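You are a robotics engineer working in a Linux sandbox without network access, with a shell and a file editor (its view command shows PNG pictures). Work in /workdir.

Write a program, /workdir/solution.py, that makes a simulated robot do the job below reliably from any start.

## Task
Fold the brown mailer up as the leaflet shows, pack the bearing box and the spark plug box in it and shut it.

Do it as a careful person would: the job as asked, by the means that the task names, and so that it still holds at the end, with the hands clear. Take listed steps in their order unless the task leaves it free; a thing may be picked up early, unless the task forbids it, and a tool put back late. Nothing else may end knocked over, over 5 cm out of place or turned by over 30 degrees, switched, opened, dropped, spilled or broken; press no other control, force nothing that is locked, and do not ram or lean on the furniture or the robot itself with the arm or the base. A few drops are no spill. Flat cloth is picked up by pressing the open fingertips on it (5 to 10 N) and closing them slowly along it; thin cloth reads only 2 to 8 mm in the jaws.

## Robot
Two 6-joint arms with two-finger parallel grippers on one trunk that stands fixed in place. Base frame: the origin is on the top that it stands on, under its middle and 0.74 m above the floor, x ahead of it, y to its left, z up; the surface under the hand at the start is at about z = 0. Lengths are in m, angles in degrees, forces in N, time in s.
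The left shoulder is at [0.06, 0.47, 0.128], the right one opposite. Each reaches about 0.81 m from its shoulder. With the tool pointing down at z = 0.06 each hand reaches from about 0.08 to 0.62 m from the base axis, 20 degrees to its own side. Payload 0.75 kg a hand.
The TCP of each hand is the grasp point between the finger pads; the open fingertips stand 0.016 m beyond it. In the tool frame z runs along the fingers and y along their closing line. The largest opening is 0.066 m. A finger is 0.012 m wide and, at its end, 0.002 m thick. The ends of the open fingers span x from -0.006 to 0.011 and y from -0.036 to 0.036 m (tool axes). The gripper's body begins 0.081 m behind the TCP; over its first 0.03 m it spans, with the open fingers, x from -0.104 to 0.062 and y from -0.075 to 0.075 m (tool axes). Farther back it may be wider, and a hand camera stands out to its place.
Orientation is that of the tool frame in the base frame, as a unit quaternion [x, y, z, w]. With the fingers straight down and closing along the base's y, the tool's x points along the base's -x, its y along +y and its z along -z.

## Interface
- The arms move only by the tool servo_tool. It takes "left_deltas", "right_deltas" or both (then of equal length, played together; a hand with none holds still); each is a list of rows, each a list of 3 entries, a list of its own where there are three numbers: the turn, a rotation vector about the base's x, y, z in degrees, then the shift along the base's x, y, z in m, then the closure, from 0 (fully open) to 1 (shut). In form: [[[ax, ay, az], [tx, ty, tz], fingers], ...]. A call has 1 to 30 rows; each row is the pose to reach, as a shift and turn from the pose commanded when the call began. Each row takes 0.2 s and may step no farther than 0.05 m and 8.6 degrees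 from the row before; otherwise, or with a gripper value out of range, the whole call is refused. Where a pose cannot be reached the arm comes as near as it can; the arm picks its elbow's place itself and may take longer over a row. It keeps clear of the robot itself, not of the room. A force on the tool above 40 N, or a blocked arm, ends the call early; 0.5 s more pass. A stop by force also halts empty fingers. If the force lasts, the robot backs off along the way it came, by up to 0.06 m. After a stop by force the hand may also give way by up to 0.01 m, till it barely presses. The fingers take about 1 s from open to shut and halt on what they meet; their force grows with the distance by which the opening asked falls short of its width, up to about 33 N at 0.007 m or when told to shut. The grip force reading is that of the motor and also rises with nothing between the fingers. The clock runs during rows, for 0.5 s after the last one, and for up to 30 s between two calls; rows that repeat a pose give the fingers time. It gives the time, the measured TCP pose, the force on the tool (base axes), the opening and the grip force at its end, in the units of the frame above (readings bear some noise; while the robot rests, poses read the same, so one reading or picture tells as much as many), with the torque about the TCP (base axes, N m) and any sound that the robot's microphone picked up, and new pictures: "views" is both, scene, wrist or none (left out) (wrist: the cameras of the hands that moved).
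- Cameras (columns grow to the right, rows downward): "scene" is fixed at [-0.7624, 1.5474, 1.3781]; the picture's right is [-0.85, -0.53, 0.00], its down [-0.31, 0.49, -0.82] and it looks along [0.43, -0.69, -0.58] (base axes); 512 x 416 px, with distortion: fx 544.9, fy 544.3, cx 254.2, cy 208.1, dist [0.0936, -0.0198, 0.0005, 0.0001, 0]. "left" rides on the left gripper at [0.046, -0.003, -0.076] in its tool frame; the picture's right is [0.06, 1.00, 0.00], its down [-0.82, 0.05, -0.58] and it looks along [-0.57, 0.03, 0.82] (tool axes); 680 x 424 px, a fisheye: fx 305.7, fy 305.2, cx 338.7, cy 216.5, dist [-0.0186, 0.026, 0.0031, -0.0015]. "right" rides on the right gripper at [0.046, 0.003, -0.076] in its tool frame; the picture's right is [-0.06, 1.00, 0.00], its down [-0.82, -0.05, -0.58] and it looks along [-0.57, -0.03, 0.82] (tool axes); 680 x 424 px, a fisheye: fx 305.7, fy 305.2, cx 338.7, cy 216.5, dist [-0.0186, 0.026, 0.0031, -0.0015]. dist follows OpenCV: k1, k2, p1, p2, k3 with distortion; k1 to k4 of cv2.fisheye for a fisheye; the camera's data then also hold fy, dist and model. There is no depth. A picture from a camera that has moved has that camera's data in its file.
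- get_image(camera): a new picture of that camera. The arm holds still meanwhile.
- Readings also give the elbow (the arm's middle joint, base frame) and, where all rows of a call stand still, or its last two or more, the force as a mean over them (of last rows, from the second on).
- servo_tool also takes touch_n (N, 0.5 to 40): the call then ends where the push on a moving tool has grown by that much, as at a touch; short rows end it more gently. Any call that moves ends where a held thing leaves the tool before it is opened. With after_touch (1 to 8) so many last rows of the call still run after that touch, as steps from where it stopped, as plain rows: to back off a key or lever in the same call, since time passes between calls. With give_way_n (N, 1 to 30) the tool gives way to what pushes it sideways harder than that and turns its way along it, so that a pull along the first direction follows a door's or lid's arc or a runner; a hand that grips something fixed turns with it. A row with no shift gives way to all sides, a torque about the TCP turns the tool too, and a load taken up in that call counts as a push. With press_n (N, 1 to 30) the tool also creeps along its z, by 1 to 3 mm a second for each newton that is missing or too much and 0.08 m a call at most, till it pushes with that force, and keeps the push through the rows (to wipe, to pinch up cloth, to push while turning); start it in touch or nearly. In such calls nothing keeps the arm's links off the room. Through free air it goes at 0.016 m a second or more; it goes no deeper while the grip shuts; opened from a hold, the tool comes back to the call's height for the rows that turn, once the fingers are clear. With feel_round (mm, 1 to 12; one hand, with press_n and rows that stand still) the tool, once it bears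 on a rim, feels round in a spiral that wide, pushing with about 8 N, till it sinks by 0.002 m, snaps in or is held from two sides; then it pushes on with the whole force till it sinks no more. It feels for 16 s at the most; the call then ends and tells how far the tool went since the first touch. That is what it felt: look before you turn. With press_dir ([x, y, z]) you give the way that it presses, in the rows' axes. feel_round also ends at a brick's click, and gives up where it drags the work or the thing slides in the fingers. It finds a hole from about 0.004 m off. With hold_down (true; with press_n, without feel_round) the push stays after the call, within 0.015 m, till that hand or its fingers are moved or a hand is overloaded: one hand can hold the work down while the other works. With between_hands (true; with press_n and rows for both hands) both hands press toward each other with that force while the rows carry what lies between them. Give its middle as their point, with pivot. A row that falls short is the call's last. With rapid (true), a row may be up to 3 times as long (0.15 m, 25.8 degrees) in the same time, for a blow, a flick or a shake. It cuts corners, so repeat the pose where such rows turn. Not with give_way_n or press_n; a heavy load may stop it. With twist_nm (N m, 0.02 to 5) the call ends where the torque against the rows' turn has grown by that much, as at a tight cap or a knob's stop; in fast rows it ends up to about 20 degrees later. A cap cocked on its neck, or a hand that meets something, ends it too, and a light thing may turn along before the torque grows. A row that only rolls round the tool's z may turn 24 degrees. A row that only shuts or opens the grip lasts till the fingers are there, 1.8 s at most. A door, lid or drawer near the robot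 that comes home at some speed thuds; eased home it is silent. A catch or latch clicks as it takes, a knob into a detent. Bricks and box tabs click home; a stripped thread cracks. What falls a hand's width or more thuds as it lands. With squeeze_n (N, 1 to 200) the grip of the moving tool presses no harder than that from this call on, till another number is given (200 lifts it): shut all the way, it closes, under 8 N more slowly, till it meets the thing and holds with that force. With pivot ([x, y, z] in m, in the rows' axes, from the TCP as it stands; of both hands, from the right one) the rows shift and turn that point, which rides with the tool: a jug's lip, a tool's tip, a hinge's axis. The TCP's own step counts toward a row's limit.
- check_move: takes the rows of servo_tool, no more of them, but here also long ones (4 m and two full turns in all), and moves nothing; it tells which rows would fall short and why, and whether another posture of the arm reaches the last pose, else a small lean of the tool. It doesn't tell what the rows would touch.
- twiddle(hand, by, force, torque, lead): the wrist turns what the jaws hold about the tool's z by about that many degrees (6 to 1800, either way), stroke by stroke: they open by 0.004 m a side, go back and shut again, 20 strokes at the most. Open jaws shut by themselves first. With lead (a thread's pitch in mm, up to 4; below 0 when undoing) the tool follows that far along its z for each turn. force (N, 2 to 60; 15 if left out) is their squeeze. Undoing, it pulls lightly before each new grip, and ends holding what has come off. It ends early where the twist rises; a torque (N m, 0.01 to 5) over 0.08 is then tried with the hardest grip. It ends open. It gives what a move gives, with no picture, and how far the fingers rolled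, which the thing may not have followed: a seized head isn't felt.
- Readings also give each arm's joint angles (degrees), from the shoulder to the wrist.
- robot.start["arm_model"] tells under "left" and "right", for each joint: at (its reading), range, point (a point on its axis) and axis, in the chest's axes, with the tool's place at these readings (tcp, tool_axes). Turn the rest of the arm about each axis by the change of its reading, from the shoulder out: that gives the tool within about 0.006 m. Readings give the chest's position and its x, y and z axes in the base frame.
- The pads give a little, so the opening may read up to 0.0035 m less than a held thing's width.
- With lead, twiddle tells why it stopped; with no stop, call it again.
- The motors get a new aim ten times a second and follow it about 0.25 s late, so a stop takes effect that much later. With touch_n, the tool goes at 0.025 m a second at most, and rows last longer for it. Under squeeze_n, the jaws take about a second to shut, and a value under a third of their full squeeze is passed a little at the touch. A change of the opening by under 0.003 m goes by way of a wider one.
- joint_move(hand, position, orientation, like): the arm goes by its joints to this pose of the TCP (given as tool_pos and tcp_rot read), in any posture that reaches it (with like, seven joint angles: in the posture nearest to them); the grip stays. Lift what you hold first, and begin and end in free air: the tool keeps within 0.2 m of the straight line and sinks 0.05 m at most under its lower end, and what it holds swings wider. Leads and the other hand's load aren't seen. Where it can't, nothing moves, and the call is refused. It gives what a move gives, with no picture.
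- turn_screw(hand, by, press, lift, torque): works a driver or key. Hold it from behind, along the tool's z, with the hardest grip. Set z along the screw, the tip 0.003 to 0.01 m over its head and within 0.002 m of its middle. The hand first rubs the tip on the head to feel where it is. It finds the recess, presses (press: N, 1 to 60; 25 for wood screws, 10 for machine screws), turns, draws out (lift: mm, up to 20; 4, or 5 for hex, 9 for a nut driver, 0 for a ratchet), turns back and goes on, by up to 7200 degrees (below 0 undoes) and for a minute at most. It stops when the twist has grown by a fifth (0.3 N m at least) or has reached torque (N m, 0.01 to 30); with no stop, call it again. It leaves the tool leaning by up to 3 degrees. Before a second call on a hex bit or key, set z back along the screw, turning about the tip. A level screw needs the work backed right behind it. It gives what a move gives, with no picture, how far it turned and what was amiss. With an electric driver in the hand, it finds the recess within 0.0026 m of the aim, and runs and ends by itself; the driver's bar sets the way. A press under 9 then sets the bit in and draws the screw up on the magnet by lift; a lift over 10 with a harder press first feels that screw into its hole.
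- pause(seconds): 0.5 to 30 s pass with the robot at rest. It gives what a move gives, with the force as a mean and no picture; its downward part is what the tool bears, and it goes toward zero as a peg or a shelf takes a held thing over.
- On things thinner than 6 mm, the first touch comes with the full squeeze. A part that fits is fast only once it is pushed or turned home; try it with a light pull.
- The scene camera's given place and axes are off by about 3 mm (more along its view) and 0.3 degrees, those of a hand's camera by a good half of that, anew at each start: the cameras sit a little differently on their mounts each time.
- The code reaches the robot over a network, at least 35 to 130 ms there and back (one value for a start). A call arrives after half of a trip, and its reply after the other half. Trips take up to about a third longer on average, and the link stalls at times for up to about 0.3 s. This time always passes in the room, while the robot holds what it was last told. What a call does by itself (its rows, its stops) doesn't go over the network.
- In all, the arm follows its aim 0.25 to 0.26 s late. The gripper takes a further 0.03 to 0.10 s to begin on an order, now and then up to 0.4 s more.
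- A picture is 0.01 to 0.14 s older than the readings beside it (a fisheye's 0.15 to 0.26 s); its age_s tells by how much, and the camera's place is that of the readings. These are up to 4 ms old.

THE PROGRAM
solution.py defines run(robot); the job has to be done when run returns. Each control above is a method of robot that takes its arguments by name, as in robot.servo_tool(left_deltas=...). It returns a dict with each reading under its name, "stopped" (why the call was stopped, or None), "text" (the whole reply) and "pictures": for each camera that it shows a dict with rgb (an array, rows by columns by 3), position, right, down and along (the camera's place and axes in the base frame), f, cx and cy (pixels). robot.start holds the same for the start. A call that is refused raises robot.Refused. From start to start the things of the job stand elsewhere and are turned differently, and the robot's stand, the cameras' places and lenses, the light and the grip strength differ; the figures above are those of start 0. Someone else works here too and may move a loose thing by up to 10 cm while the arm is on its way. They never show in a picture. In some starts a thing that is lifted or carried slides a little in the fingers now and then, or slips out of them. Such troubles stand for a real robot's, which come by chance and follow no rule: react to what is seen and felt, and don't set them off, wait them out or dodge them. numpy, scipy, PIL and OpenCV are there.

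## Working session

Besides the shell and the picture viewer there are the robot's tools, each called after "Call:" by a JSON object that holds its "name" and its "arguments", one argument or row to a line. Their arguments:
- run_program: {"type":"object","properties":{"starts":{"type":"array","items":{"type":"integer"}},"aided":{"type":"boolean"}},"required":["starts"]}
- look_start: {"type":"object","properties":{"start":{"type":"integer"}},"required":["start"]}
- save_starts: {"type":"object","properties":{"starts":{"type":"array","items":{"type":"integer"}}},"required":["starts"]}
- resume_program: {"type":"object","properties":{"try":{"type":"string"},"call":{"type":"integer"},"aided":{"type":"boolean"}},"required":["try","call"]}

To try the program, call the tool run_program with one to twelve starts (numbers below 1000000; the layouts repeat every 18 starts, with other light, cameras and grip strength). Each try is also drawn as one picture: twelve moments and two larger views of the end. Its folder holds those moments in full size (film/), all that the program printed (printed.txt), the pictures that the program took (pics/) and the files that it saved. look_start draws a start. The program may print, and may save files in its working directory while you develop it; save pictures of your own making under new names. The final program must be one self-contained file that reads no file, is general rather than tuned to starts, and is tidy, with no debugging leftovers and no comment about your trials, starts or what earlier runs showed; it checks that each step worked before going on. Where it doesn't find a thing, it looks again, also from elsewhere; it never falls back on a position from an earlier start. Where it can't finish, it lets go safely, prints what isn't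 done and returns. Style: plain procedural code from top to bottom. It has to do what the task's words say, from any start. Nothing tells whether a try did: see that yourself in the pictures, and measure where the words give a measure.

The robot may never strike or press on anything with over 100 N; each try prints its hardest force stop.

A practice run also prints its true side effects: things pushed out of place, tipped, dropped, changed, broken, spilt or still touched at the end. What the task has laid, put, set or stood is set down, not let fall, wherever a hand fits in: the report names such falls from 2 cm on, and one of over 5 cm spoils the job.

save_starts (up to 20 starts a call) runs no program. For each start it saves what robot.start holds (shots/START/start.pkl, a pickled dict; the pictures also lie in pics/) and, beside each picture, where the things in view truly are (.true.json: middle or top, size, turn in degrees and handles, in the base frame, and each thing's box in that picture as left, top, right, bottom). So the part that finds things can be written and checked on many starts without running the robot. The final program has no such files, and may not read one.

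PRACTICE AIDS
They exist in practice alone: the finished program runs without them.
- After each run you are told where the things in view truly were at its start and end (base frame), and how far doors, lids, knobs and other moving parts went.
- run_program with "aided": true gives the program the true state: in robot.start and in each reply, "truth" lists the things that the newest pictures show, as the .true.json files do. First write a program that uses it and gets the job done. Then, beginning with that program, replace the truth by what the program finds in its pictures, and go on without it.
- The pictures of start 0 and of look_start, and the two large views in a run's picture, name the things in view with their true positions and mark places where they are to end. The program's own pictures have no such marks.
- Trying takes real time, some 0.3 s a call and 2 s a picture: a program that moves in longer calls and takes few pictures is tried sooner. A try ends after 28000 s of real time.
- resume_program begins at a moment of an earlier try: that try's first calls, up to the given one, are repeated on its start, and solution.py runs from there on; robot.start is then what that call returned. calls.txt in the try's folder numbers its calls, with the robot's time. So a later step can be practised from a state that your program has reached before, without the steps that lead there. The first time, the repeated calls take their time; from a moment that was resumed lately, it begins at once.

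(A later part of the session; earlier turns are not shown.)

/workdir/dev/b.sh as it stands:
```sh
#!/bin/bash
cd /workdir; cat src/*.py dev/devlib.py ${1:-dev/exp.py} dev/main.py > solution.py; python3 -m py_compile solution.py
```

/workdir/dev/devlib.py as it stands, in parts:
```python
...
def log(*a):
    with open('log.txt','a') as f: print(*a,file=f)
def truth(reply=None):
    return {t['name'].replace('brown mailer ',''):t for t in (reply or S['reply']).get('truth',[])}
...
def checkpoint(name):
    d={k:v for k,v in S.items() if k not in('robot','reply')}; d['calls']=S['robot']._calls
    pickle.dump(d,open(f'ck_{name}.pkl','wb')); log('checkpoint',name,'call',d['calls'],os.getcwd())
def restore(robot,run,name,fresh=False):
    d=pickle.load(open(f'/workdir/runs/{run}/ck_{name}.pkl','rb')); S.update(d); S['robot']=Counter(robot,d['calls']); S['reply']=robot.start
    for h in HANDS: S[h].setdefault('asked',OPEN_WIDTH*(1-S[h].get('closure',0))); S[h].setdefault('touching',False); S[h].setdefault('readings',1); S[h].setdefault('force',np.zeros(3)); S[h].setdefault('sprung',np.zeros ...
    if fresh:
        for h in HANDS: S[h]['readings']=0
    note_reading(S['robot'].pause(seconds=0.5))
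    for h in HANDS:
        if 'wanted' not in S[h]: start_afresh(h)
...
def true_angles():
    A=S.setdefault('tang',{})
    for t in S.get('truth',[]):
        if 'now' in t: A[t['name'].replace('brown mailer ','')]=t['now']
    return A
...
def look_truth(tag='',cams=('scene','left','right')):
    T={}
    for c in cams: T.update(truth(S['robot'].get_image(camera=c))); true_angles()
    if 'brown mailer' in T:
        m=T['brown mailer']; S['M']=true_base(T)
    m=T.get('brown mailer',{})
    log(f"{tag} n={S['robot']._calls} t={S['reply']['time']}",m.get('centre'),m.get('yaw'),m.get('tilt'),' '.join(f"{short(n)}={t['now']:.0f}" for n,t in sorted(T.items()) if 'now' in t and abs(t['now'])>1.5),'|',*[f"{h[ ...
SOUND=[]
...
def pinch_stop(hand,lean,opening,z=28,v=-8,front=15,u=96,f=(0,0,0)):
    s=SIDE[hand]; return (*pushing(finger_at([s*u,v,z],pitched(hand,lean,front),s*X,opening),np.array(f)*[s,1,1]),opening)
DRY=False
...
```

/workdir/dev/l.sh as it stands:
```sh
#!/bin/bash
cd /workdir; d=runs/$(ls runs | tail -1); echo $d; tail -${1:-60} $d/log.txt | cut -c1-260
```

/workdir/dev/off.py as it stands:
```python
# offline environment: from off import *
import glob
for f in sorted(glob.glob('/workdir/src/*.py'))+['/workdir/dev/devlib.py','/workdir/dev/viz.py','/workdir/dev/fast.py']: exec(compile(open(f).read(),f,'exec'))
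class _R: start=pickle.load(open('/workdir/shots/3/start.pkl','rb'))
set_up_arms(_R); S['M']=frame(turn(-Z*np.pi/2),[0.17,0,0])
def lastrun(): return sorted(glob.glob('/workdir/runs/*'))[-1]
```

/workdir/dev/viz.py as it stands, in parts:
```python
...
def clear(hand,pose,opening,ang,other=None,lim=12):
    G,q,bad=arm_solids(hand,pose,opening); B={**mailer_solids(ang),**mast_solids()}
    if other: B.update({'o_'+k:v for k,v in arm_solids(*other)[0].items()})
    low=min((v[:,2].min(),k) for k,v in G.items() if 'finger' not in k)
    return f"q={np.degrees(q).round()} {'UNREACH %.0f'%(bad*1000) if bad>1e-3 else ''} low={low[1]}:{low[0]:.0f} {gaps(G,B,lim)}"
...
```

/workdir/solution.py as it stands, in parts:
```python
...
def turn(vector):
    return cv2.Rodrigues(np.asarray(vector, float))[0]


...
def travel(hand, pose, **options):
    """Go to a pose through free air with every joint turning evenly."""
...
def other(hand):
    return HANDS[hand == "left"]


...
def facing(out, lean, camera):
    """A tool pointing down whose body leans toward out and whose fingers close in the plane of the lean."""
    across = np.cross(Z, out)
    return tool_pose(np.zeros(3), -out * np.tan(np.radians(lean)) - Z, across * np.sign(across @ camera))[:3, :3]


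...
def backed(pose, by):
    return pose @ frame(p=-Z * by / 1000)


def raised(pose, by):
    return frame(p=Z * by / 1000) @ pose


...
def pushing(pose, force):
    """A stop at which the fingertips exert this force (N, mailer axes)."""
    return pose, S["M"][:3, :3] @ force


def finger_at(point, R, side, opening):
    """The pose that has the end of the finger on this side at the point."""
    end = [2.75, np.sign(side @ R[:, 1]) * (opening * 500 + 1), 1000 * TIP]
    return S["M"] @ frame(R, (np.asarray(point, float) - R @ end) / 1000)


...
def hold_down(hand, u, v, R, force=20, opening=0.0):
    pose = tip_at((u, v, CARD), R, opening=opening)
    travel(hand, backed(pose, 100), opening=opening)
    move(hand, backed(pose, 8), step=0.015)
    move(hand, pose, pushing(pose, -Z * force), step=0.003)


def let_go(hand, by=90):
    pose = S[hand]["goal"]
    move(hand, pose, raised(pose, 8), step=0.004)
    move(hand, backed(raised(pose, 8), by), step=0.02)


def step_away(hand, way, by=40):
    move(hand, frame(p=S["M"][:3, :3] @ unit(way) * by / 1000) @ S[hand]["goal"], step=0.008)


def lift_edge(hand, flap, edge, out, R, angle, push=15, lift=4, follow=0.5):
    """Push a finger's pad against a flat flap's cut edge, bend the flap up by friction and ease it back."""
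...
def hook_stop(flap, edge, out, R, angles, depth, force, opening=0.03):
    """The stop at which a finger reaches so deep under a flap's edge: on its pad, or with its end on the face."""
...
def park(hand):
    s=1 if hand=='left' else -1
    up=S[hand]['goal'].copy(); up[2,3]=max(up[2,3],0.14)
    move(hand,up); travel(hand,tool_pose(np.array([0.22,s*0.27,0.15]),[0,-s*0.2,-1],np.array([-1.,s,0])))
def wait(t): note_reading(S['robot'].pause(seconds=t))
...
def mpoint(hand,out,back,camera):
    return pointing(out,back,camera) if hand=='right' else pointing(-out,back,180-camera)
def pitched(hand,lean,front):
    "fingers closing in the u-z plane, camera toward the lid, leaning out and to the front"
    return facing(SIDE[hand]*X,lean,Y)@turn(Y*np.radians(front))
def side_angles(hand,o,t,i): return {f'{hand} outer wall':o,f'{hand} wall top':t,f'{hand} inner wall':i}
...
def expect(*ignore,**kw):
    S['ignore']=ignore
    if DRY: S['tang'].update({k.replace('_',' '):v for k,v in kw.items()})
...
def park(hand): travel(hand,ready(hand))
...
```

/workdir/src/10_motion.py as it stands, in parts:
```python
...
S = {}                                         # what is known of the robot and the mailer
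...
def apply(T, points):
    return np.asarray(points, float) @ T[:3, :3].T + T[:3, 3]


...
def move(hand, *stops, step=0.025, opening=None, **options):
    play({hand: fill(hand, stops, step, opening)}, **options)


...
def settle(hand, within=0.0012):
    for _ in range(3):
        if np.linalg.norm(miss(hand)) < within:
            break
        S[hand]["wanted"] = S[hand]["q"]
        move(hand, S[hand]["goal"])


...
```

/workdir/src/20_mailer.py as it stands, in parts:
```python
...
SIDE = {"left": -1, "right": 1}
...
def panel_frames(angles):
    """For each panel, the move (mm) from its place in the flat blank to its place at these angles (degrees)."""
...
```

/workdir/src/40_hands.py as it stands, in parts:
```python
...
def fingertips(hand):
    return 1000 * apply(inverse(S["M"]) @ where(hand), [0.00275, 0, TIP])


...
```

View /workdir/view/a.png

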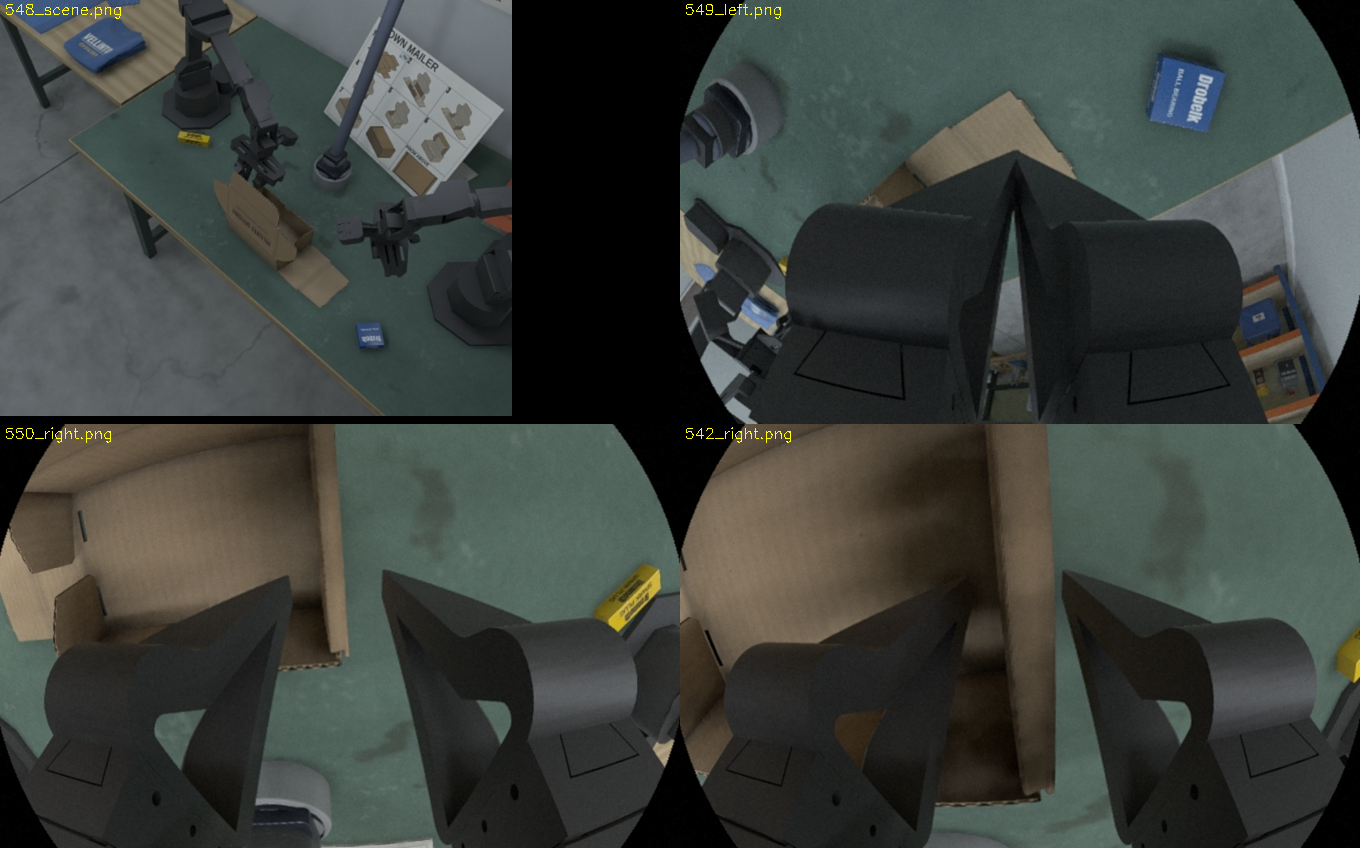

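View /workdir/start0/pics/000_scene.png

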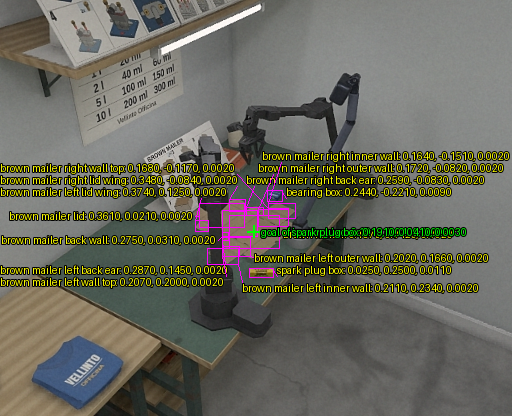

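```bash
cd /workdir; python3 - <<'E'
import pickle,glob
keys=set()
for r in sorted(glob.glob('runs/0[3-5]*')):
    try: A,_=pickle.load(open(r+'/all.pkl','rb'))
    except Exception as e: continue
    for c,k,kw,o in A:
        keys|=set(o)
        t=o.get('text','')
        for l in t.splitlines():
            if not l.startswith(('left','right','chest','time','picture')) and l.strip():
                if r[5:8]>='049': print(r,c,l[:200])
print(keys)
E
cat runs/052_start7/log.txt | cut -c1-200; sed -n '/^def run/,/^_run/p' runs/052_start7/solution.py
```

```text
runs/049_start7 457 taken
runs/049_start7 458 taken
runs/049_start7 460 taken
runs/049_start7 462 taken
runs/049_start7 463 stops so far: 1, the hardest at 41 N
runs/049_start7 463 stopped in row 3 (right hand): the force on the tool passed its limit at 41 N (the readings are from after the stop); the commanded pose is now the measured one
runs/049_start7 464 taken
runs/049_start7 465 taken
runs/049_start7 466 taken
runs/050_start7 459 taken
runs/050_start7 461 taken
runs/050_start7 463 taken
runs/050_start7 465 taken
runs/050_start7 467 taken
runs/050_start7 469 taken
runs/050_start7 471 taken
runs/050_start7 473 taken
runs/050_start7 474 taken
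runs/050_start7 475 taken
runs/051_start7 429 taken
runs/051_start7 431 taken
runs/051_start7 433 taken
runs/051_start7 435 taken
runs/051_start7 437 taken
runs/051_start7 439 taken
runs/051_start7 441 taken
runs/051_start7 444 taken
runs/051_start7 450 taken
runs/051_start7 452 taken
runs/051_start7 454 taken
runs/051_start7 456 taken
runs/051_start7 458 taken
runs/051_start7 460 taken
runs/051_start7 462 taken
runs/051_start7 463 taken
runs/051_start7 464 taken
runs/052_start7 452 taken
runs/052_start7 454 taken
runs/052_start7 456 taken
runs/052_start7 458 taken
runs/052_start7 460 taken
runs/052_start7 461 stopped in row 3 (right hand): the held thing left the tool; the commanded pose is now the measured one
runs/052_start7 462 taken
runs/052_start7 463 taken
runs/052_start7 464 taken
runs/053_start7 452 taken
runs/053_start7 454 taken
runs/053_start7 456 taken
runs/053_start7 458 taken
runs/053_start7 460 taken
runs/053_start7 461 taken
runs/053_start7 462 taken
runs/053_start7 464 taken
runs/053_start7 465 taken
runs/053_start7 466 taken
runs/054_start7 475 taken
runs/054_start7 477 taken
runs/054_start7 479 taken
runs/054_start7 481 taken
runs/054_start7 483 taken
runs/054_start7 484 stops so far: 1, the hardest at 42 N
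runs/054_start7 484 stopped in row 4 (right hand): the force on the tool passed its limit at 42 N (the readings are from after the stop); the commanded pose is now the measured one
runs/054_start7 485 taken
runs/054_start7 486 taken
runs/054_start7 487 taken
runs/055_start7 472 taken
runs/055_start7 474 taken
runs/055_start7 476 taken
runs/055_start7 478 taken
runs/055_start7 480 taken
runs/055_start7 483 taken
runs/055_start7 485 taken
runs/055_start7 486 taken
runs/055_start7 487 taken
runs/055_start7 489 taken
runs/055_start7 490 taken
runs/055_start7 491 taken
{'stopped in row 4 (right hand)', 'right_contact_force', 'left_contact_force', 'taken', 'chest position', 'stops so far', 'right_finger_force', 'right_opening', 'stopped', 'chest axes', 'text', 'right_joint angles', 'left_joint angles', 'stopped in row 1 (right hand)', 'left_tool_pos', 'right_wrist_torque', 'left_tcp_rot', 'left_elbow', 'right_tool_pos', 'right_tcp_rot', 'stopped in row 11 (left hand)', 'left_wrist_torque', 'right_mean force', 'stopped in row 8 (right hand)', 'stopped in row 5 (left hand)', 'left_finger_force', 'aims', "left joints allow a turn about the tool's z of", 'stopped in row 13 (left hand)', 'time', 'stopped in row 3 (right hand)', 'right_elbow', 'left_opening', 'left_mean force', "right joints allow a turn about the tool's z of"}
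s n=452 t=787.8 [0.252, 0.0, 0.002] -94.0 0 bw=85 fw=85 lbe=82 lfe=100 lid=11 rbe=89 rfe=89 riw=57 row=88 rwt=91 | l:[-0.6 -0.1 -0.5] r:[-0.8 -7.9 -7.8]
     [ 77.9 -15.5  22.3] [-1.2, -3.3, 0.3] [88.1, 87.7, 55.8] [0.252, -0.003, 0.002] -94.0
          [] 40.0 0.0
     [ 79.4 -14.5  13.2] [0.8, 0.0, 2.7] [88.9, 93.4, 62.7] [0.252, 0.0, 0.002] -94.0
          [] 34.8 1.3
     [ 82.8 -15.4  13.4] [-3.4, -9.0, 0.0] [89.1, 93.5, 69.1] [0.252, 0.0, 0.002] -94.0
         0.026 [] 26.3 1.9
     [ 84.1 -14.8  13.8] [0.0, 0.2, 3.6] [89.0, 80.2, 88.3] [0.252, 0.001, 0.002] -94.0
         0.02 [] 20.400000000000002 5.9
Traceback (most recent call last):
  File "solution.py", line 640, in run
    try: _run(robot)
  File "solution.py", line 629, in run
    move(h,C(14,l,op),step=0.003,rest=2); W(op)
  File "solution.py", line 229, in move
    play({hand: fill(hand, stops, step, opening)}, **options)
  File "solution.py", line 207, in play
    raise Failed(reply["stopped"] or short[0])
<run_path>.Failed: stopped in row 3 (right hand): the held thing left the tool; the commanded pose is now the measured one

crash n=464 t=797.3 [0.252, 0.003, 0.002] -94.0 0 bw=84 fw=84 lbe=82 lfe=100 llw=7 lid=12 rbe=90 rfe=90 riw=107 row=90 rwt=70 | l:[ 0.1 -0.9  1. ] r:[0. 0. 0.]
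def run(robot):
    restore(robot,'051_start7','p',False); look_truth('s',('right',))
    h='right'; s=1; o='left'
    W0=watcher(h,f'{h} outer wall,{h} wall top,{h} inner wall')
    def W(t=''): W0(); log('        ',t,SOUND,S['reply'][h+'_opening']*1000,S['reply'][h+'_finger_force'])
    def C(z,lean,op,f=3,u=96): 
        st=pinch_stop(h,lean,max(op,0.008),z=z,v=-15,front=8,u=u,f=(0,0,-f)); return (*st[:2],op)
    move(h,C(22,8,0.04),step=0.004); W()
    move(h,C(14,0,0.034),step=0.003); W()
    for op,l in ((0.026,-3),(0.02,-4),(0.015,-4),(0.01,-2),(0.0,0)):
        move(h,C(14,l,op),step=0.003,rest=2); W(op)
    checkpoint('s')
    move(h,C(14,4,0.006),step=0.001,rest=2); W('rock')
    move(h,C(14,8,0.006),step=0.001,rest=2); W('rock')
    move(h,C(14,0,0.006),step=0.001,rest=2); W('back')
    move(h,C(14,0,0.04),step=0.002,rest=4); W()
    move(h,raised(S[h]['goal'],80),step=0.008); look_truth('free'); checkpoint('c')

_run=run
def run(robot):
    import traceback
    try: _run(robot)
    except Exception:
        log(''.join(l for l in traceback.format_exc().splitlines(True) if not l.strip().startswith(('~','^')))[-900:])
        try: look_truth('crash')
        except Exception: pass
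    pickle.dump((ALL,{h:S[h] for h in HANDS}),open('all.pkl','wb'))
```

```bash
cd /workdir; cat >> dev/devlib.py <<'E'
def tabpos(hand):
    A=true_angles(); T=panel_frames(A)[f'{hand} inner wall']; p=apply(T,[SIDE[hand]*227,0,1.5]); return np.round([abs(p[0]),p[2]],2).tolist()
def sidelog(h,t=''):
    S['robot'].get_image(camera=h); A=true_angles(); r=S['reply']; m=truth({'truth':S['truth']}).get('brown mailer',{})
    log(t,'tip',fingertips(h),'F',(S['M'][:3,:3].T@r[h+'_contact_force']).round(),[A.get(f'{h} {n}') for n in('outer wall','wall top','inner wall')],'tab',tabpos(h),'op',round(r[h+'_opening']*1000,1),r[h+'_finger_force'],m.get('centre'),m.get('yaw'),*SOUND); SOUND.clear()
def attempt(f,*a,**k):
    try: f(*a,**k)
    except Failed as e: log('   FAILED',e)
E
cat > dev/exp.py <<'E'
def run(robot):
    restore(robot,'053_start7','c',True); S['robot']._calls=481
    h='right'; s=1; o='left'
    W=lambda t='': DRY or sidelog(h,t)
    def C(z,lean,op,f=0,u=96): 
        st=pinch_stop(h,lean,max(op,0.008),z=z,v=-15,front=8,u=u,f=(0,0,-f)); return (*st[:2],op)
    def K(z,lean,f=0): return C(z,lean,0.0095,f,94.8)[:2]
    move(h,C(70,0,0.024,0,102),C(26,0,0.024,0,102),step=0.008); settle(h); W('open')
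    for n in (4,7,11):
        attempt(move,h,K(26,0),opening=0,rest=8,squeeze_n=n); W(n)
        attempt(move,h,K(26,0,8),K(20,0,min(2*n+4,20)),step=0.001,rest=3); W('down')
        attempt(move,h,K(26,0),opening=0.02,rest=4); W('open')
    checkpoint('a')
    for n in (12,30):
        attempt(move,h,K(22,5),opening=0.02,rest=2)
        attempt(move,h,K(22,5),opening=0,rest=8,squeeze_n=n); W(f'{n} lean 5')
        for l in (0,-4,-7):
            attempt(move,h,K(22,l,4),step=0.001,rest=3); W(f'lean {l}')
        attempt(move,h,K(22,0),opening=0.02,rest=4); W('open')
    move(h,C(100,0,0.02,0,100),step=0.01,squeeze_n=200)
    look_truth('free'); checkpoint('c')
E
cd dev && python3 dry.py && cd .. && dev/b.sh
```

```text
r attempt 122 finger+1/rfe:-4@100 finger+1/row:-3@100 [  70   19  101   -9   58 -101]
r attempt 122 finger+1/rfe:-4@100 finger+1/row:-3@11 [  70   20  102   -9   57 -101]
r attempt 122 finger+1/rfe:-4@100 finger+1/row:-3@100 [  70   19  101   -9   58 -101]
r attempt 122 finger+1/rfe:-4@100 finger+1/row:-3@11 [  70   20  102   -9   57 -101]
r attempt 122 finger+1/rfe:-4@100 finger+1/row:-3@100 [  70   19  101   -9   58 -101]
r attempt 122 finger+1/rfe:-4@100 finger+1/row:-3@11 [  70   20  102   -9   57 -101]
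r attempt 122 finger+1/row:-4@100 finger+1/rfe:-1@100 [  70   17  106   -8   50 -101]
r attempt 122 finger+1/rfe:-4@100 finger+1/row:-3@100 [  70   20  102   -9   57 -101]
r attempt 122 finger+1/row:-7@100 finger+1/rfe:-5@50 [  71   22   98  -10   62 -101]
r attempt 122 finger+1/row:-10@100 finger+1/rfe:-8@100 [  71   24   95  -10   66 -101]
r attempt 122 finger+1/row:7@50 [  70   20  102   -9   57 -101]
r attempt 122 finger+1/row:-4@100 finger+1/rfe:-1@100 [  70   17  106   -8   50 -101]
r attempt 122 finger+1/rfe:-4@100 finger+1/row:-3@100 [  70   20  102   -9   57 -101]
r attempt 122 finger+1/row:-7@100 finger+1/rfe:-5@50 [  71   22   98  -10   62 -101]
r attempt 122 finger+1/row:-10@100 finger+1/rfe:-8@100 [  71   24   95  -10   66 -101]
r attempt 122 finger+1/row:7@50 [  70   20  102   -9   57 -101]
```

Call:
{"name": "resume_program", "arguments": {
  "try": "runs/053_start7",
  "call": 480,
  "aided": true
}}

```text
start 7: the program ran to its end; ended at 896 s after 50 calls; force stops 0; side effects: none; picture: runs/056_start7/film.png
truly, at the start (base frame, m): brown mailer middle [0.175, 0.055, 0.002], turned 107.0 degrees; bearing box middle [0.296, 0.347, 0.009], turned -43.0 degrees; brown mailer inside top [0.171, 0.053, 0.003], turned 107.0 degrees; spark plug box middle [0.167, -0.367, 0.011], turned 121.0 degrees; brown mailer left front ear middle [0.291, -0.03, 0.002], turned to -0.0 degrees (shut 90.0, open 0.0); brown mailer left wall top middle [0.222, -0.098, 0.002], turned to 0.0 degrees (shut 90.0, open 0.0); brown mailer left inner wall middle [0.232, -0.131, 0.002], turned to 0.0 degrees (shut 90.0, open 0.0); brown mailer left outer wall middle [0.211, -0.065, 0.002], turned to -0.0 degrees (shut 90.0, open 0.0); brown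 mailer right front ear middle [0.224, 0.19, 0.002], turned to -0.0 degrees (shut 90.0, open 0.0); brown mailer front wall middle [0.259, 0.08, 0.002], turned to 0.0 degrees (shut 90.0, open 0.0); brown mailer left back ear middle [0.126, -0.081, 0.002], turned to 0.0 degrees (shut 90.0, open 0.0); brown mailer right wall top middle [0.128, 0.207, 0.002], turned to 0.0 degrees (shut 90.0, open 0.0); brown mailer right outer wall middle [0.138, 0.174, 0.002], turned to -0.0 degrees (shut 90.0, open 0.0); brown mailer right inner wall middle [0.118, 0.24, 0.002], turned to 0.0 degrees (shut 90.0, open 0.0); brown mailer back wall middle [0.09, 0.029, 0.002], turned to -0.0 degrees (shut 90.0, open 0.0); brown mailer left lid wing middle [0.038, -0.097, 0.002], turned to 0.0 degrees (shut 90.0, open 0.0)
truly, at the end (base frame, m): brown mailer middle [0.253, 0.006, 0.002], turned -94.0 degrees; bearing box middle [0.296, 0.347, 0.009], turned -43.0 degrees; brown mailer inside top [0.257, 0.005, 0.003], turned -94.0 degrees; spark plug box middle [0.167, -0.367, 0.011], turned 121.0 degrees; brown mailer right wall top middle [0.247, -0.084, 0.065], turned to 85.0 degrees (shut 90.0, open 0.0); brown mailer right lid wing middle [0.302, -0.103, 0.119], turned to 0.8 degrees (shut 90.0, open 0.0); brown mailer right front ear middle [0.213, -0.082, 0.034], turned to 89.4 degrees (shut 90.0, open 0.0); brown mailer right inner wall middle [0.247, -0.08, 0.034], turned to 94.3 degrees (shut 90.0, open 0.0); brown mailer right outer wall middle [0.247, -0.088, 0.033], turned to 89.5 degrees (shut 90.0, open 0.0); brown mailer right back ear middle [0.281, -0.087, 0.034], turned to 89.4 degrees (shut 90.0, open 0.0); brown mailer lid middle [0.31, 0.002, 0.119], turned to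 11.9 degrees (shut 90.0, open 0.0); brown mailer front wall middle [0.194, 0.01, 0.033], turned to 84.3 degrees (shut 90.0, open 0.0); brown mailer tuck flap middle [0.301, 0.002, 0.201], turned to -0.4 degrees (shut 90.0, open 0.0); brown mailer back wall middle [0.313, 0.002, 0.033], turned to 84.4 degrees (shut 90.0, open 0.0); brown mailer left inner wall middle [0.267, 0.199, 0.003], turned to 0.0 degrees (shut 90.0, open 0.0); brown mailer left front ear middle [0.225, 0.094, 0.034], turned to 99.7 degrees (shut 90.0, open 0.0)
truly, parts that move: brown mailer left front ear turns from 90 (shut) to 0 (open) degrees: -0 at the start, -0 to 100.1 on the way, 99.7 at the end; brown mailer left wall top turns from 90 (shut) to 0 (open) degrees: 0 at the start, -0.1 to 0 on the way, -0.1 at the end; brown mailer left inner wall turns from 90 (shut) to 0 (open) degrees: 0 at the start, -0.1 to 0 on the way, 0 at the end; brown mailer left outer wall turns from 90 (shut) to 0 (open) degrees: -0 at the start, -0 to -0 on the way, -0 at the end; brown mailer right front ear turns from 90 (shut) to 0 (open) degrees: -0 at the start, -0 to 90 on the way, 89.4 at the end; brown mailer front wall turns from 90 (shut) to 0 (open) degrees: 0 at the start, 0 to 84.3 on the way, 84.3 at the end; brown mailer left back ear turns from 90 (shut) to 0 (open) degrees: 0 at the start, 0 to 81.8 on the way, 81.5 at the end; brown mailer right wall top turns from 90 (shut) to 0 (open) degrees: 0 at the start, 0 to 85.7 on the way, 85 at the end
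```

```bash
cd /workdir; dev/l.sh
```

```text
runs/056_start7
open tip [ 89.2 -14.8  26.5] F [ 3. -1. -1.] [89.8, 69.6, 108.5] tab [84.72, 3.17] op 24.4 0.1 [0.252, 0.005, 0.002] -94.0
4 tip [ 89.4 -14.5  26.6] F [ 2. -1.  0.] [89.8, 72.8, 107.4] tab [86.94, 2.76] op 8.5 23.0 [0.253, 0.005, 0.002] -94.0
down tip [ 93.2 -16.6  12.9] F [ 5. -2.  3.] [89.6, 82.0, 98.3] tab [86.8, 1.71] op 9.2 4.8 [0.252, 0.002, 0.002] -94.0 heard:click, click
open tip [ 90.7 -15.7  22. ] F [-2.  1. -3.] [89.6, 81.8, 97.4] tab [85.58, 1.74] op 20.0 0.1 [0.252, 0.002, 0.002] -94.0
7 tip [ 90.2 -16.3  22.5] F [ 4. -2. -0.] [89.6, 82.0, 98.3] tab [86.8, 1.71] op 8.9 6.6 [0.252, 0.005, 0.002] -94.0
down tip [ 92.8 -17.6   8.9] F [-5.  1.  9.] [89.6, 82.5, 97.8] tab [86.79, 1.65] op 8.9 7.1 [0.251, 0.002, 0.002] -94.0
open tip [ 89.8 -15.8  23.4] F [-6.  1. -2.] [89.6, 82.4, 96.9] tab [85.68, 1.67] op 20.0 0.0 [0.251, 0.002, 0.002] -94.0
11 tip [ 89.3 -15.4  23.7] F [ 2.  1. -0.] [89.6, 82.5, 97.9] tab [86.91, 1.65] op 8.5 20.9 [0.251, 0.006, 0.002] -94.0
down tip [ 89.7 -15.9  21.6] F [-4. -0. 27.] [90.0, 82.8, 97.6] tab [86.9, 1.57] op 8.5 20.8 [0.251, 0.005, 0.002] -94.0
open tip [ 89.7 -14.4  21.9] F [-6.  2. -2.] [89.5, 83.1, 96.2] tab [85.67, 1.6] op 19.6 0.2 [0.25, 0.003, 0.002] -94.0
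checkpoint a call 504 /workdir/runs/056_start7
12 lean 5 tip [ 89.8 -15.7  19.1] F [ 1. -0.  0.] [89.6, 83.4, 97.0] tab [86.89, 1.54] op 9.2 10.8 [0.251, 0.005, 0.004] -94.0
lean 0 tip [ 90.6 -15.2  19.7] F [2. 0. 0.] [89.7, 83.4, 97.0] tab [86.89, 1.53] op 8.9 9.9 [0.252, 0.004, 0.002] -94.0
lean -4 tip [ 91.4 -14.3  20.2] F [ 6. -2. -1.] [90.3, 83.4, 97.0] tab [86.89, 1.46] op 8.9 10.0 [0.252, 0.003, 0.003] -94.0
lean -7 tip [ 90.4 -13.9  21.1] F [1. 0. 2.] [90.4, 83.4, 97.0] tab [86.89, 1.45] op 9.2 11.7 [0.252, 0.004, 0.003] -94.0
open tip [ 88.9 -15.3  18.8] F [-4. -0. -4.] [89.5, 83.1, 96.2] tab [85.67, 1.6] op 20.4 0.0 [0.253, 0.005, 0.002] -94.0
30 lean 5 tip [ 89.9 -15.   18.8] F [-3.  1.  0.] [89.6, 83.8, 96.7] tab [87.0, 1.49] op 8.5 32.4 [0.253, 0.006, 0.007] -94.0
lean 0 tip [ 91.7 -15.7  21. ] F [ 5. -2.  2.] [90.0, 84.2, 96.3] tab [86.99, 1.4] op 8.1 32.0 [0.252, 0.003, 0.003] -94.0
lean -4 tip [ 90.9 -15.3  22.1] F [10. -2.  0.] [90.3, 84.8, 95.6] tab [86.87, 1.29] op 8.5 31.9 [0.252, 0.003, 0.004] -94.0
lean -7 tip [ 90.  -14.2  22.6] F [ 0. -0.  4.] [90.4, 85.7, 94.8] tab [86.98, 1.18] op 8.9 31.9 [0.253, 0.005, 0.004] -94.0
open tip [ 89.1 -14.7  19. ] F [-12.   4.  -1.] [89.5, 85.0, 94.3] tab [85.65, 1.37] op 20.0 0.2 [0.253, 0.006, 0.002] -94.0
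free n=530 t=895.3 [0.253, 0.006, 0.002] -94.0 0 bw=84 fw=84 lfe=100 lid=12 rbe=89 rfe=89 riw=94 row=90 rwt=85 | l:[ 0.2 -1.1  1.5] r:[ 0.3 -1.  -2.4]
checkpoint c call 530 /workdir/runs/056_start7
```

```bash
cd /workdir; for r in 041 042 043 044 046 047 051; do echo "## $r"; sed -n '/^def run/,/^_run/p' runs/${r}_start7/solution.py | grep -v '^_run'; done; cut -c1-170 runs/051_start7/log.txt
```

```text
## 041
def run(robot):
    restore(robot,'032_start7','a',True); look_truth('start',('scene',))
    hold_down('left',8,13,pointing(-19,-27,268),17); checkpoint('h')
    out=unit([0.33,0.944,0]); S['watch']=W=watcher('right','right lid wing,lid,back wall')
    lift_edge('right','lid',(98,216.5),out,X,40,14,2); W(); del S['watch']; checkpoint('b')
    a=true_angles()['lid']
    if a>5:
        R=facing(out,40,X); spot=np.array([100,216,0])-out*24
        def at(w,l,f,d=0):
            T=panel_frames({'back wall':w,'lid':l})['lid']; return pushing(finger_at(apply(T,spot+out*d),R,out,0.064),T[:3,2]*f)
        move('right',raised(at(0,0,0,45)[0],4),opening=0.064,step=0.01); W()
        move('right',at(0,1,0,30),at(0,1,0,0),step=0.004); W()
        for w in (0,15,30,45,60,70):
            move('right',at(w,a+8,3),step=0.006); W()
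        wait(5); move('right',at(50,a+4,1),at(30,a,0),step=0.008); step_away('right',out-Z*0.3,40); look_truth('free')
    let_go('left'); park('left'); park('right'); look_truth('parked'); checkpoint('c')

def run(robot):
    import traceback
    try: _run(robot)
    except Exception:
        log(''.join(l for l in traceback.format_exc().splitlines(True) if not l.strip().startswith(('~','^')))[-900:])
        try: look_truth('crash')
        except Exception: pass
    pickle.dump((ALL,{h:S[h] for h in HANDS}),open('all.pkl','wb'))
## 042
def run(robot):
    restore(robot,'041_start7','c',True); look_truth('start')
    place(0.215,0.05); park('left'); park('right'); checkpoint('a')
    hold_down('right',-26,21,pointing(22,20,96),18); checkpoint('h')
    S['watch']=W=watcher('left','front wall,left front ear')
    edge=(-65,-119.5)
    lift_edge('left','front wall',edge,-Y,facing(-Y,28,X),48,16,5,0); W(); del S['watch']; checkpoint('b')
    a=true_angles()['front wall']
    if a>10:
        R=facing(-Y,38,X)
        at=lambda w,f,d=18: hook_stop('front wall',edge,-Y,R,{'front wall':w},d,f)
        move('left',frame(p=S['M'][:3,:3]@[0,-0.02,0])@at(a,0)[0],at(a,0),step=0.005); W()
        for w in (40,65,90,120,150):
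            move('left',at(w,8),step=0.005); W()
        wait(6); move('left',at(120,4),at(90,0),at(65,0),step=0.008); W(); move('left',backed(S['left']['goal'],60)); look_truth('free')
    let_go('right'); park('left'); park('right'); look_truth('parked'); checkpoint('c')

def run(robot):
    import traceback
    try: _run(robot)
    except Exception:
        log(''.join(l for l in traceback.format_exc().splitlines(True) if not l.strip().startswith(('~','^')))[-900:])
        try: look_truth('crash')
        except Exception: pass
    pickle.dump((ALL,{h:S[h] for h in HANDS}),open('all.pkl','wb'))
## 043
def run(robot):
    restore(robot,'042_start7','c',True); look_truth('start')
    hold_down('right',150,0,pointing(44,0,0),18,0.064); checkpoint('h')
    W=watcher('left','back wall,lid,front wall'); out=unit([-0.33,0.944,0])
    def ang(w,l): return {'back wall':w,'lid':l}
    def drag(w,l,R,f,d=0):
        T=panel_frames(ang(w,l))['lid']; way=R[:,2] if R[:,2]@T[:3,2]<0 else T[:3,:3]@-out
        return pushing(tip_at(apply(T,[-104,215,0])+way*20+Y*(8+d),R,-Y),-Y*f)
    def face(w,l,spot,R,f):
        n='lid' if spot[1]>119.6 else 'back wall'; T=panel_frames(ang(w,l))[n]; return pushing(tip_at(apply(T,[*spot,0]),R,T[:3,2]),T[:3,2]*f)
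    R=pointing(-20,28,94); R2=pointing(-12,32,94)
    st=drag(28,12,R,0,12)
    travel('left',backed(st[0],50),opening=0); move('left',st,step=0.01); W()
    for st in (drag(30,20,R,2),drag(55,26,R,2),face(80,26,(-85,190),R,2),face(95,18,(-50,140),R2,3),face(105,14,(0,110),R2,5),face(125,12,(0,110),R2,5),face(150,12,(0,110),R2,7)):
        move('left',st,step=0.007); W()
    wait(6); look_truth('over',('scene',))
    move('left',*[face(w,12,(0,110),R2,f) for w,f in ((130,4),(110,2),(90,0),(70,0))],step=0.008); W()
    move('left',backed(S['left']['goal'],70)); look_truth('free')
    let_go('right'); park('left'); park('right'); look_truth('parked'); checkpoint('c')
    for k in range(3): wait(30); look_truth('later')

def run(robot):
    import traceback
    try: _run(robot)
    except Exception:
        log(''.join(l for l in traceback.format_exc().splitlines(True) if not l.strip().startswith(('~','^')))[-900:])
        try: look_truth('crash')
        except Exception: pass
    pickle.dump((ALL,{h:S[h] for h in HANDS}),open('all.pkl','wb'))
## 044
def run(robot):
    restore(robot,'043_start7','c',True); look_truth('start')
    place(0.25,0); look_truth('placed'); checkpoint('p')
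    for hand in ('right','left'):
        o=other(hand); park(hand)
        hold_down(o,-26*SIDE[hand],0,mpoint(o,12,-17,88),18)
        ear(hand,'back'); ear(hand,'front'); look_truth('ears')
        park(hand); let_go(o); park(o)
    look_truth('parked'); checkpoint('c')

def run(robot):
    import traceback
    try: _run(robot)
    except Exception:
        log(''.join(l for l in traceback.format_exc().splitlines(True) if not l.strip().startswith(('~','^')))[-900:])
        try: look_truth('crash')
        except Exception: pass
    pickle.dump((ALL,{h:S[h] for h in HANDS}),open('all.pkl','wb'))
## 046
def run(robot):
    restore(robot,'044_start7','c',True); look_truth('start')
    h='right'; s=1; o='left'
    hold_down(o,-10*s,-5,mpoint(o,20,-8,100),18)
    erect(h,'front'); park(h); erect(h,'back'); park(h); look_truth('erect'); checkpoint('e')
    flap=f'{h} inner wall'; W=S['watch']=watcher(h,f'{h} outer wall,{h} wall top,{h} inner wall')
    R=facing(s*X,22,-Y)@turn(Y*np.radians(10)); log(R); expect('inner','bench')
    lift_edge(h,flap,(224.5*s,0),s*X,R,50,15,4,0); W()
    del S['watch']; checkpoint('l')
    R=facing(s*X,38,-Y)@turn(Y*np.radians(5)); expect('inner')
    def st(o,al,f,depth=18): return hook_stop(flap,(224.5*s,0),s*X,R,side_angles(h,o,al/5,al*0.8),depth,f)
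    move(h,st(2,20,0,-12),step=0.008); W()
    for x in ((2,22,0),(10,40,3),(30,52,3),(50,58,3),(70,62,3)):
        move(h,st(*x),step=0.006); W()
    wait(4); look_truth('up',('scene',))
    move(h,st(55,52,1),st(40,42,0),st(25,32,0),step=0.008); W()
    move(h,backed(S[h]['goal'],50)); look_truth('free'); checkpoint('c')

def run(robot):
    import traceback
    try: _run(robot)
    except Exception:
        log(''.join(l for l in traceback.format_exc().splitlines(True) if not l.strip().startswith(('~','^')))[-900:])
        try: look_truth('crash')
        except Exception: pass
    pickle.dump((ALL,{h:S[h] for h in HANDS}),open('all.pkl','wb'))
## 047
def run(robot):
    restore(robot,'046_start7','l',False); look_truth('start',('scene',))
    h='right'; s=1; o='left'
    flap=f'{h} inner wall'; W=watcher(h,f'{h} outer wall,{h} wall top,{h} inner wall')
    R=facing(s*X,38,-Y)@turn(Y*np.radians(5)); expect('inner','bench')
    def st(o,al,f,depth=18): return hook_stop(flap,(224.5*s,0),s*X,R,side_angles(h,o,al/5,al*0.8),depth,f)
    move(h,finger_at((242*s,0,25),R,s*X,0.03),finger_at((240*s,0,4),R,s*X,0.03),finger_at((207*s,0,4),R,s*X,0.03),step=0.005); W()
    for x in ((2,30,2),(10,40,3),(30,52,3),(50,58,3),(70,62,3)):
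        move(h,st(*x),step=0.006); W()
    wait(4); look_truth('up',('scene',))
    move(h,st(55,52,1),st(40,42,0),st(25,32,0),step=0.008); W()
    move(h,backed(S[h]['goal'],50)); look_truth('free'); checkpoint('c')

def run(robot):
    import traceback
    try: _run(robot)
    except Exception:
        log(''.join(l for l in traceback.format_exc().splitlines(True) if not l.strip().startswith(('~','^')))[-900:])
        try: look_truth('crash')
        except Exception: pass
    pickle.dump((ALL,{h:S[h] for h in HANDS}),open('all.pkl','wb'))
## 051
def run(robot):
    restore(robot,'047_start7','c',False)
    h='right'; s=1; o='left'
    W=watcher(h,f'{h} outer wall,{h} wall top,{h} inner wall')
    def A(u,z,lean,front,op,f=(0,0,0)): return (*pushing(finger_at((s*u,-15,z),pitched(h,lean,front),-s*X,op),np.array(f,float)*[s,1,1]),op)
    def B(t,i,d,lean,op,f,front=12):
        T=panel_frames(side_angles(h,90,t,i))[f'{h} inner wall']; p=apply(T,[s*(163.2+d),0,-1]); log('aim',p[0]+op*500*np.cos(np.radians(lean)),p[2]-op*500*np.sin(np.radians(lean)))
        return A(s*p[0],p[2],lean,front,op,T[:3,2]*f*[s,1,1])
    move(h,raised(backed(S[h]['goal'],30),30))
    st=A(200,80,0,0,0.04)
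    travel(h,raised(st[0],40),opening=0.04); move(h,st,step=0.01); W()
    expect('right inner','right wall top',right_outer_wall=90,right_wall_top=8,right_inner_wall=80)
    move(h,A(150,82,5,5,0.04,(-2,0,0)),A(105,85,12,10,0.04,(-3,0,0)),step=0.008); W()
    for t,i,f in ((10,30,6),(20,35,12),(40,35,13),(65,35,13),(92,35,13)):
        move(h,B(t,i,17,15,0.04,f),step=0.003); W()
    wait(3); checkpoint('t')
    move(h,B(88,42,30,15,0.04,7),B(88,50,38,15,0.04,6),step=0.003); W()
    let_go(o,60); step_away(o,[-s,-0.25,0.1],110); park(o); W(); checkpoint('p')
    move(h,A(70,33,8,10,0.025,(0,0,-3)),step=0.004); W(); log(SOUND)
    move(h,A(79,29,2,8,0.015,(0,0,-3)),step=0.003); W(); log(SOUND)
    move(h,A(84,27,0,8,0.01,(0,0,-3)),step=0.003); W(); log(SOUND)
    P0=S[h]['goal']
    move(h,(P0,-Z*3),opening=0,rest=5); W(); log(SOUND,S['reply'][h+'_opening'],S['reply'][h+'_finger_force']); checkpoint('s')
    move(h,P0,opening=0.04,rest=4); W()
    move(h,raised(P0,80),step=0.008); look_truth('free'); checkpoint('c')

def run(robot):
    import traceback
    try: _run(robot)
    except Exception:
        log(''.join(l for l in traceback.format_exc().splitlines(True) if not l.strip().startswith(('~','^')))[-900:])
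        try: look_truth('crash')
        except Exception: pass
    pickle.dump((ALL,{h:S[h] for h in HANDS}),open('all.pkl','wb'))
     [221.1 -15.6  80. ] [-1.4, 0.5, 0.8] [42.4, 0.8, 19.4] [0.253, 0.004, 0.002] -95.0
     [123.3 -14.8  82.9] [0.3, -3.1, 0.8] [79.6, 4.1, 24.8] [0.253, 0.004, 0.002] -95.0
aim 102.40806584300582 80.74851715097279
     [102.1 -14.6  78.4] [-1.2, -5.7, -1.4] [90.7, 11.6, 32.7] [0.253, 0.004, 0.002] -95.0
aim 97.76693387479902 77.6061777100626
     [ 97.3 -14.9  72.9] [1.2, -5.9, 1.1] [90.6, 25.0, 41.3] [0.253, 0.004, 0.002] -95.0
aim 92.40959058478641 71.42406408793606
     [ 95.3 -15.2  60.5] [1.3, -1.6, 2.7] [88.3, 64.5, 43.0] [0.253, 0.004, 0.002] -95.0
aim 89.18914054985366 61.749685466153124
     [ 97.6 -16.1  47.2] [-0.7, -2.9, 1.1] [88.5, 91.3, 55.5] [0.253, 0.004, 0.002] -95.0
aim 90.64137859066552 50.848545952235796
     [100.  -16.   39.8] [1.8, 7.0, 6.9] [89.0, 95.3, 66.7] [0.253, 0.004, 0.002] -95.0
checkpoint t call 442 /workdir/runs/051_start7
aim 81.13441750156399 42.19590844239812
aim 78.43789471401952 32.997748772953045
     [ 85.1 -14.3  26.7] [3.9, 8.8, 2.6] [88.6, 92.4, 56.4] [0.253, 0.003, 0.002] -95.0
     [ 87.4 -15.1  25. ] [0.7, 1.6, 1.2] [88.5, 91.4, 56.6] [0.252, 0.0, 0.002] -94.0
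checkpoint p call 450 /workdir/runs/051_start7
     [ 85.9 -15.9  27.8] [-1.6, -4.7, -1.5] [88.9, 93.7, 63.4] [0.252, 0.001, 0.002] -94.0
[]
     [ 86.7 -15.7  29. ] [-1.7, -4.2, 1.3] [89.1, 93.3, 69.5] [0.252, 0.002, 0.002] -94.0
[]
     [ 87.2 -15.2  29.4] [-0.5, -0.2, 3.7] [89.1, 92.7, 70.3] [0.253, 0.001, 0.002] -94.0
[]
     [ 87.4 -15.2  29. ] [-0.9, 0.1, 3.6] [89.0, 91.6, 71.8] [0.253, 0.001, 0.002] -94.0
[] 0.0189 32.1
checkpoint s call 458 /workdir/runs/051_start7
     [ 88.  -15.1  29.3] [0.6, 6.9, 2.8] [87.5, 82.9, 58.3] [0.252, -0.007, 0.002] -93.0
free n=464 t=799.4 [0.249, 0.012, 0.002] -96.0 0 bw=82 fw=84 llw=7 lid=12 rbe=86 rfe=88 riw=40 row=50 rwt=55 | l:[ 0.2 -1.   1.1] r:[ 0.   0.1 -5.1]
checkpoint c call 464 /workdir/runs/051_start7
```

```bash
cd /workdir; sed -n '/^def ear/,/^def run/p' runs/044_start7/solution.py; sed -n '/^def erect/,/^def run/p' runs/046_start7/solution.py
cat > dev/exp.py <<'E'
def raise_side(h):
    s=SIDE[h]; flap=f'{h} inner wall'; W=lambda t='': DRY or sidelog(h,t)
    R=facing(s*X,22,-Y)@turn(Y*np.radians(10)); expect('inner','bench')
    lift_edge(h,flap,(224.5*s,0),s*X,R,50,15,4,0); W('lifted')
    R=facing(s*X,38,-Y)@turn(Y*np.radians(5))
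    def st(o,al,f,depth=18): return hook_stop(flap,(224.5*s,0),s*X,R,side_angles(h,o,al/5,al*0.8),depth,f)
    move(h,finger_at((242*s,0,25),R,s*X,0.03),finger_at((240*s,0,4),R,s*X,0.03),finger_at((207*s,0,4),R,s*X,0.03),step=0.005); W()
    move(h,*[st(*x) for x in ((2,30,2),(10,40,3),(30,52,3),(50,58,3),(70,62,3))],step=0.006); W()
    wait(4)
    move(h,st(55,52,1),st(40,42,0),st(25,32,0),step=0.008)
    move(h,backed(S[h]['goal'],50)); W('raised')
def roll_side(h):
    s=SIDE[h]; o=other(h); W=lambda t='': DRY or sidelog(h,t)
    def A(u,z,lean,front,op,f=(0,0,0)): return (*pushing(finger_at((s*u,-15,z),pitched(h,lean,front),-s*X,op),np.array(f,float)*[s,1,1]),op)
    def B(t,i,d,lean,op,f,front=12):
        T=panel_frames(side_angles(h,90,t,i))[f'{h} inner wall']; p=apply(T,[s*(163.2+d),0,-1])
        return A(s*p[0],p[2],lean,front,op,T[:3,2]*f*[s,1,1])
    move(h,raised(backed(S[h]['goal'],30),30))
    st=A(200,80,0,0,0.04)
    travel(h,raised(st[0],40),opening=0.04); move(h,st,step=0.01)
    expect(f'{h} inner',f'{h} wall top',f'{h} outer',**{f'{h}_outer_wall':90,f'{h}_wall_top':8,f'{h}_inner_wall':80})
    move(h,A(150,82,5,5,0.04,(-2,0,0)),A(105,85,12,10,0.04,(-3,0,0)),step=0.008); W()
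    for t,i,f in ((10,30,6),(20,35,12),(40,35,13),(65,35,13),(92,35,13)):
        move(h,B(t,i,17,15,0.04,f),step=0.003); W()
    wait(3)
    move(h,B(88,42,30,15,0.04,7),B(88,50,38,15,0.04,6),step=0.003); W()
    let_go(o,60); step_away(o,[-s,-0.25,0.1],110); park(o); W(); checkpoint('p')
def lock_side(h):
    s=SIDE[h]; W=lambda t='': DRY or sidelog(h,t)
    def C(z,lean,op,f=3,u=96): 
        st=pinch_stop(h,lean,max(op,0.008),z=z,v=-15,front=8,u=u,f=(0,0,-f)); return (*st[:2],op)
    def K(z,lean,f=0): return C(z,lean,0.0095,f,94.8)[:2]
    expect('wall','ear')
    move(h,C(22,8,0.04),C(14,0,0.034),step=0.003); W()
    for op,l in ((0.026,-3),(0.02,-4),(0.015,-4),(0.011,-2)):
        attempt(move,h,C(14,l,op),step=0.003,rest=2); W(op)
    for k in range(2):
        move(h,K(14,0),opening=0.022,rest=3); move(h,K(28,0),step=0.005); W('up')
        attempt(move,h,K(28,0),opening=0,rest=8,squeeze_n=4); W('pinch')
        attempt(move,h,K(28,0,8),K(22,0,12),step=0.001,rest=3); W('down')
    move(h,K(20,0),opening=0.022,rest=4)
    move(h,C(100,0,0.022,0,100),step=0.01,squeeze_n=200)
def run(robot):
    restore(robot,'056_start7','c',True); look_truth('start')
    h='left'; s=-1; o='right'
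    park(o)
    hold_down(o,-10*s,-5,mpoint(o,20,-8,100),18)
    raise_side(h); checkpoint('r')
    roll_side(h); lock_side(h)
    park(h); look_truth('free'); checkpoint('c')
E
cd dev && python3 dry.py | cut -c1-150 && cd .. && dev/b.sh
```

```text
def ear(hand,end,top=153):
    s=SIDE[hand]; name=f'{hand} {end} ear'; A0=dict(true_angles()); W=watcher(hand,f'{name},{end} wall,lid,{hand} lid wing')
    a,b=(((52,24,89),(53,-24,89)) if end=='back' else ((52,-15,120),(48,15,80)))
    def at(ang,f,off=0):
        t=np.clip((ang+7)/160,0,1); R=mpoint(hand,*(np.array(a)*(1-t)+np.array(b)*t))
        T=panel_frames({**A0,name:ang})[name]
        return pushing(tip_at(apply(T,[127*s,74 if end=='back' else -74,-off]),R,T[:3,2]),T[:3,2]*f)
    st=at(-7,0,14)
    travel(hand,backed(st[0],70),opening=0); move(hand,st,step=0.012); W()
    for seg in ((0,15,30),(45,60,75),(90,105,120),(135,top)):
        move(hand,*[at(x,3) for x in seg],step=0.006); W()
    wait(5); W()
    move(hand,at(130,1.5),at(110,0),at(90,0),at(75,0),step=0.008); W()
    move(hand,backed(S[hand]['goal'],70)); W()
def run(robot):
def erect(hand,end):
    s=SIDE[hand]; name=end+' wall'; W=watcher(hand,'front wall,back wall,lid')
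    R=mpoint(hand,50,40,100) if end=='back' else mpoint(hand,12,-32,-80)
    spot=(75*s,97 if end=='back' else -100)
    st=push_stops(name,spot,R,[{name:a} for a in (50,70,80,92)],0)
    travel(hand,backed(st[0][0],70),opening=0); move(hand,st[0],step=0.012); W()
    expect(**{name:90})
    move(hand,*st[1:-1],pushing(st[-1][0],Y*(-2 if end=='back' else 2)),step=0.005); W()
    expect(**{name:84})
    move(hand,*st[::-1],step=0.008); W(); move(hand,backed(st[0][0],70))
def run(robot):
r park 115 rail/tf:5@19 [ 45 -24 126   9  70  -2]
r hold_down 77 rail/tf:10@75 [  69   10  103   -2   46 -114]
r hold_down 79 rail/row:8@33 rail/rfe:9@33 [  69   24  101   -3   34 -113]
l raise_side 8 rail/tf:7@100 finger+1/llw:8@100 [ 48   4 114  44  46  15]
l raise_side 10 finger+1/llw:9@7 [ 35  -2 129  50  48  -4]
l roll_side 26 rail/*rail:9@100 [  67   10  116   -7   35 -111]
r let_go 84 rail/rwt:6@12 rail/*rail:7@100 rail/row:8@12 [  69   23  100   -3   35 -113]
r let_go 85 rail/*rail:9@33 [  69   15  102   -2   42 -114]
```

```bash
cd /workdir; cat >> dev/devlib.py <<'E'
def hold_wall(h,z=42,v=-22,f=10):
    def K(z,f=0): return pinch_stop(h,0,0.0095,z=z,v=v,front=10,u=94.8,f=(0,0,-f))[:2]
    travel(h,K(120)[0],opening=0.04); move(h,K(z),step=0.012); settle(h)
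    move(h,K(z),opening=0,rest=4,squeeze_n=200); move(h,K(z,f),step=0.003)
def release_wall(h):
    P=S[h]['goal']; move(h,P,rest=1); move(h,P,opening=0.035,rest=4); move(h,raised(P,75),step=0.015)
E
python3 - <<'E'
import re
s=open('dev/exp.py').read()
s=s.replace("    let_go(o,60); step_away(o,[-s,-0.25,0.1],110); park(o); W(); checkpoint('p')\n","    checkpoint('p')\n")
s=s.replace("    park(o)\n    hold_down(o,-10*s,-5,mpoint(o,20,-8,100),18)\n","    expect('right');hold_wall(o); look_truth('held',('scene',))\n")
s=s.replace("    park(h); look_truth('free')","    release_wall(o); park(h); park(o); look_truth('free')")
open('dev/exp.py','w').write(s)
E
cd dev && python3 dry.py | cut -c1-150 && cd .. && dev/b.sh; tail -2 runs/056_start7/calls.txt
```

```text
l raise_side 8 rail/tf:7@100 finger+1/llw:8@100 [ 48   4 114  44  46  15]
l raise_side 10 finger+1/llw:9@7 [ 35  -2 129  50  48  -4]
529 895.4 s get_image
530 895.5 s get_image
```

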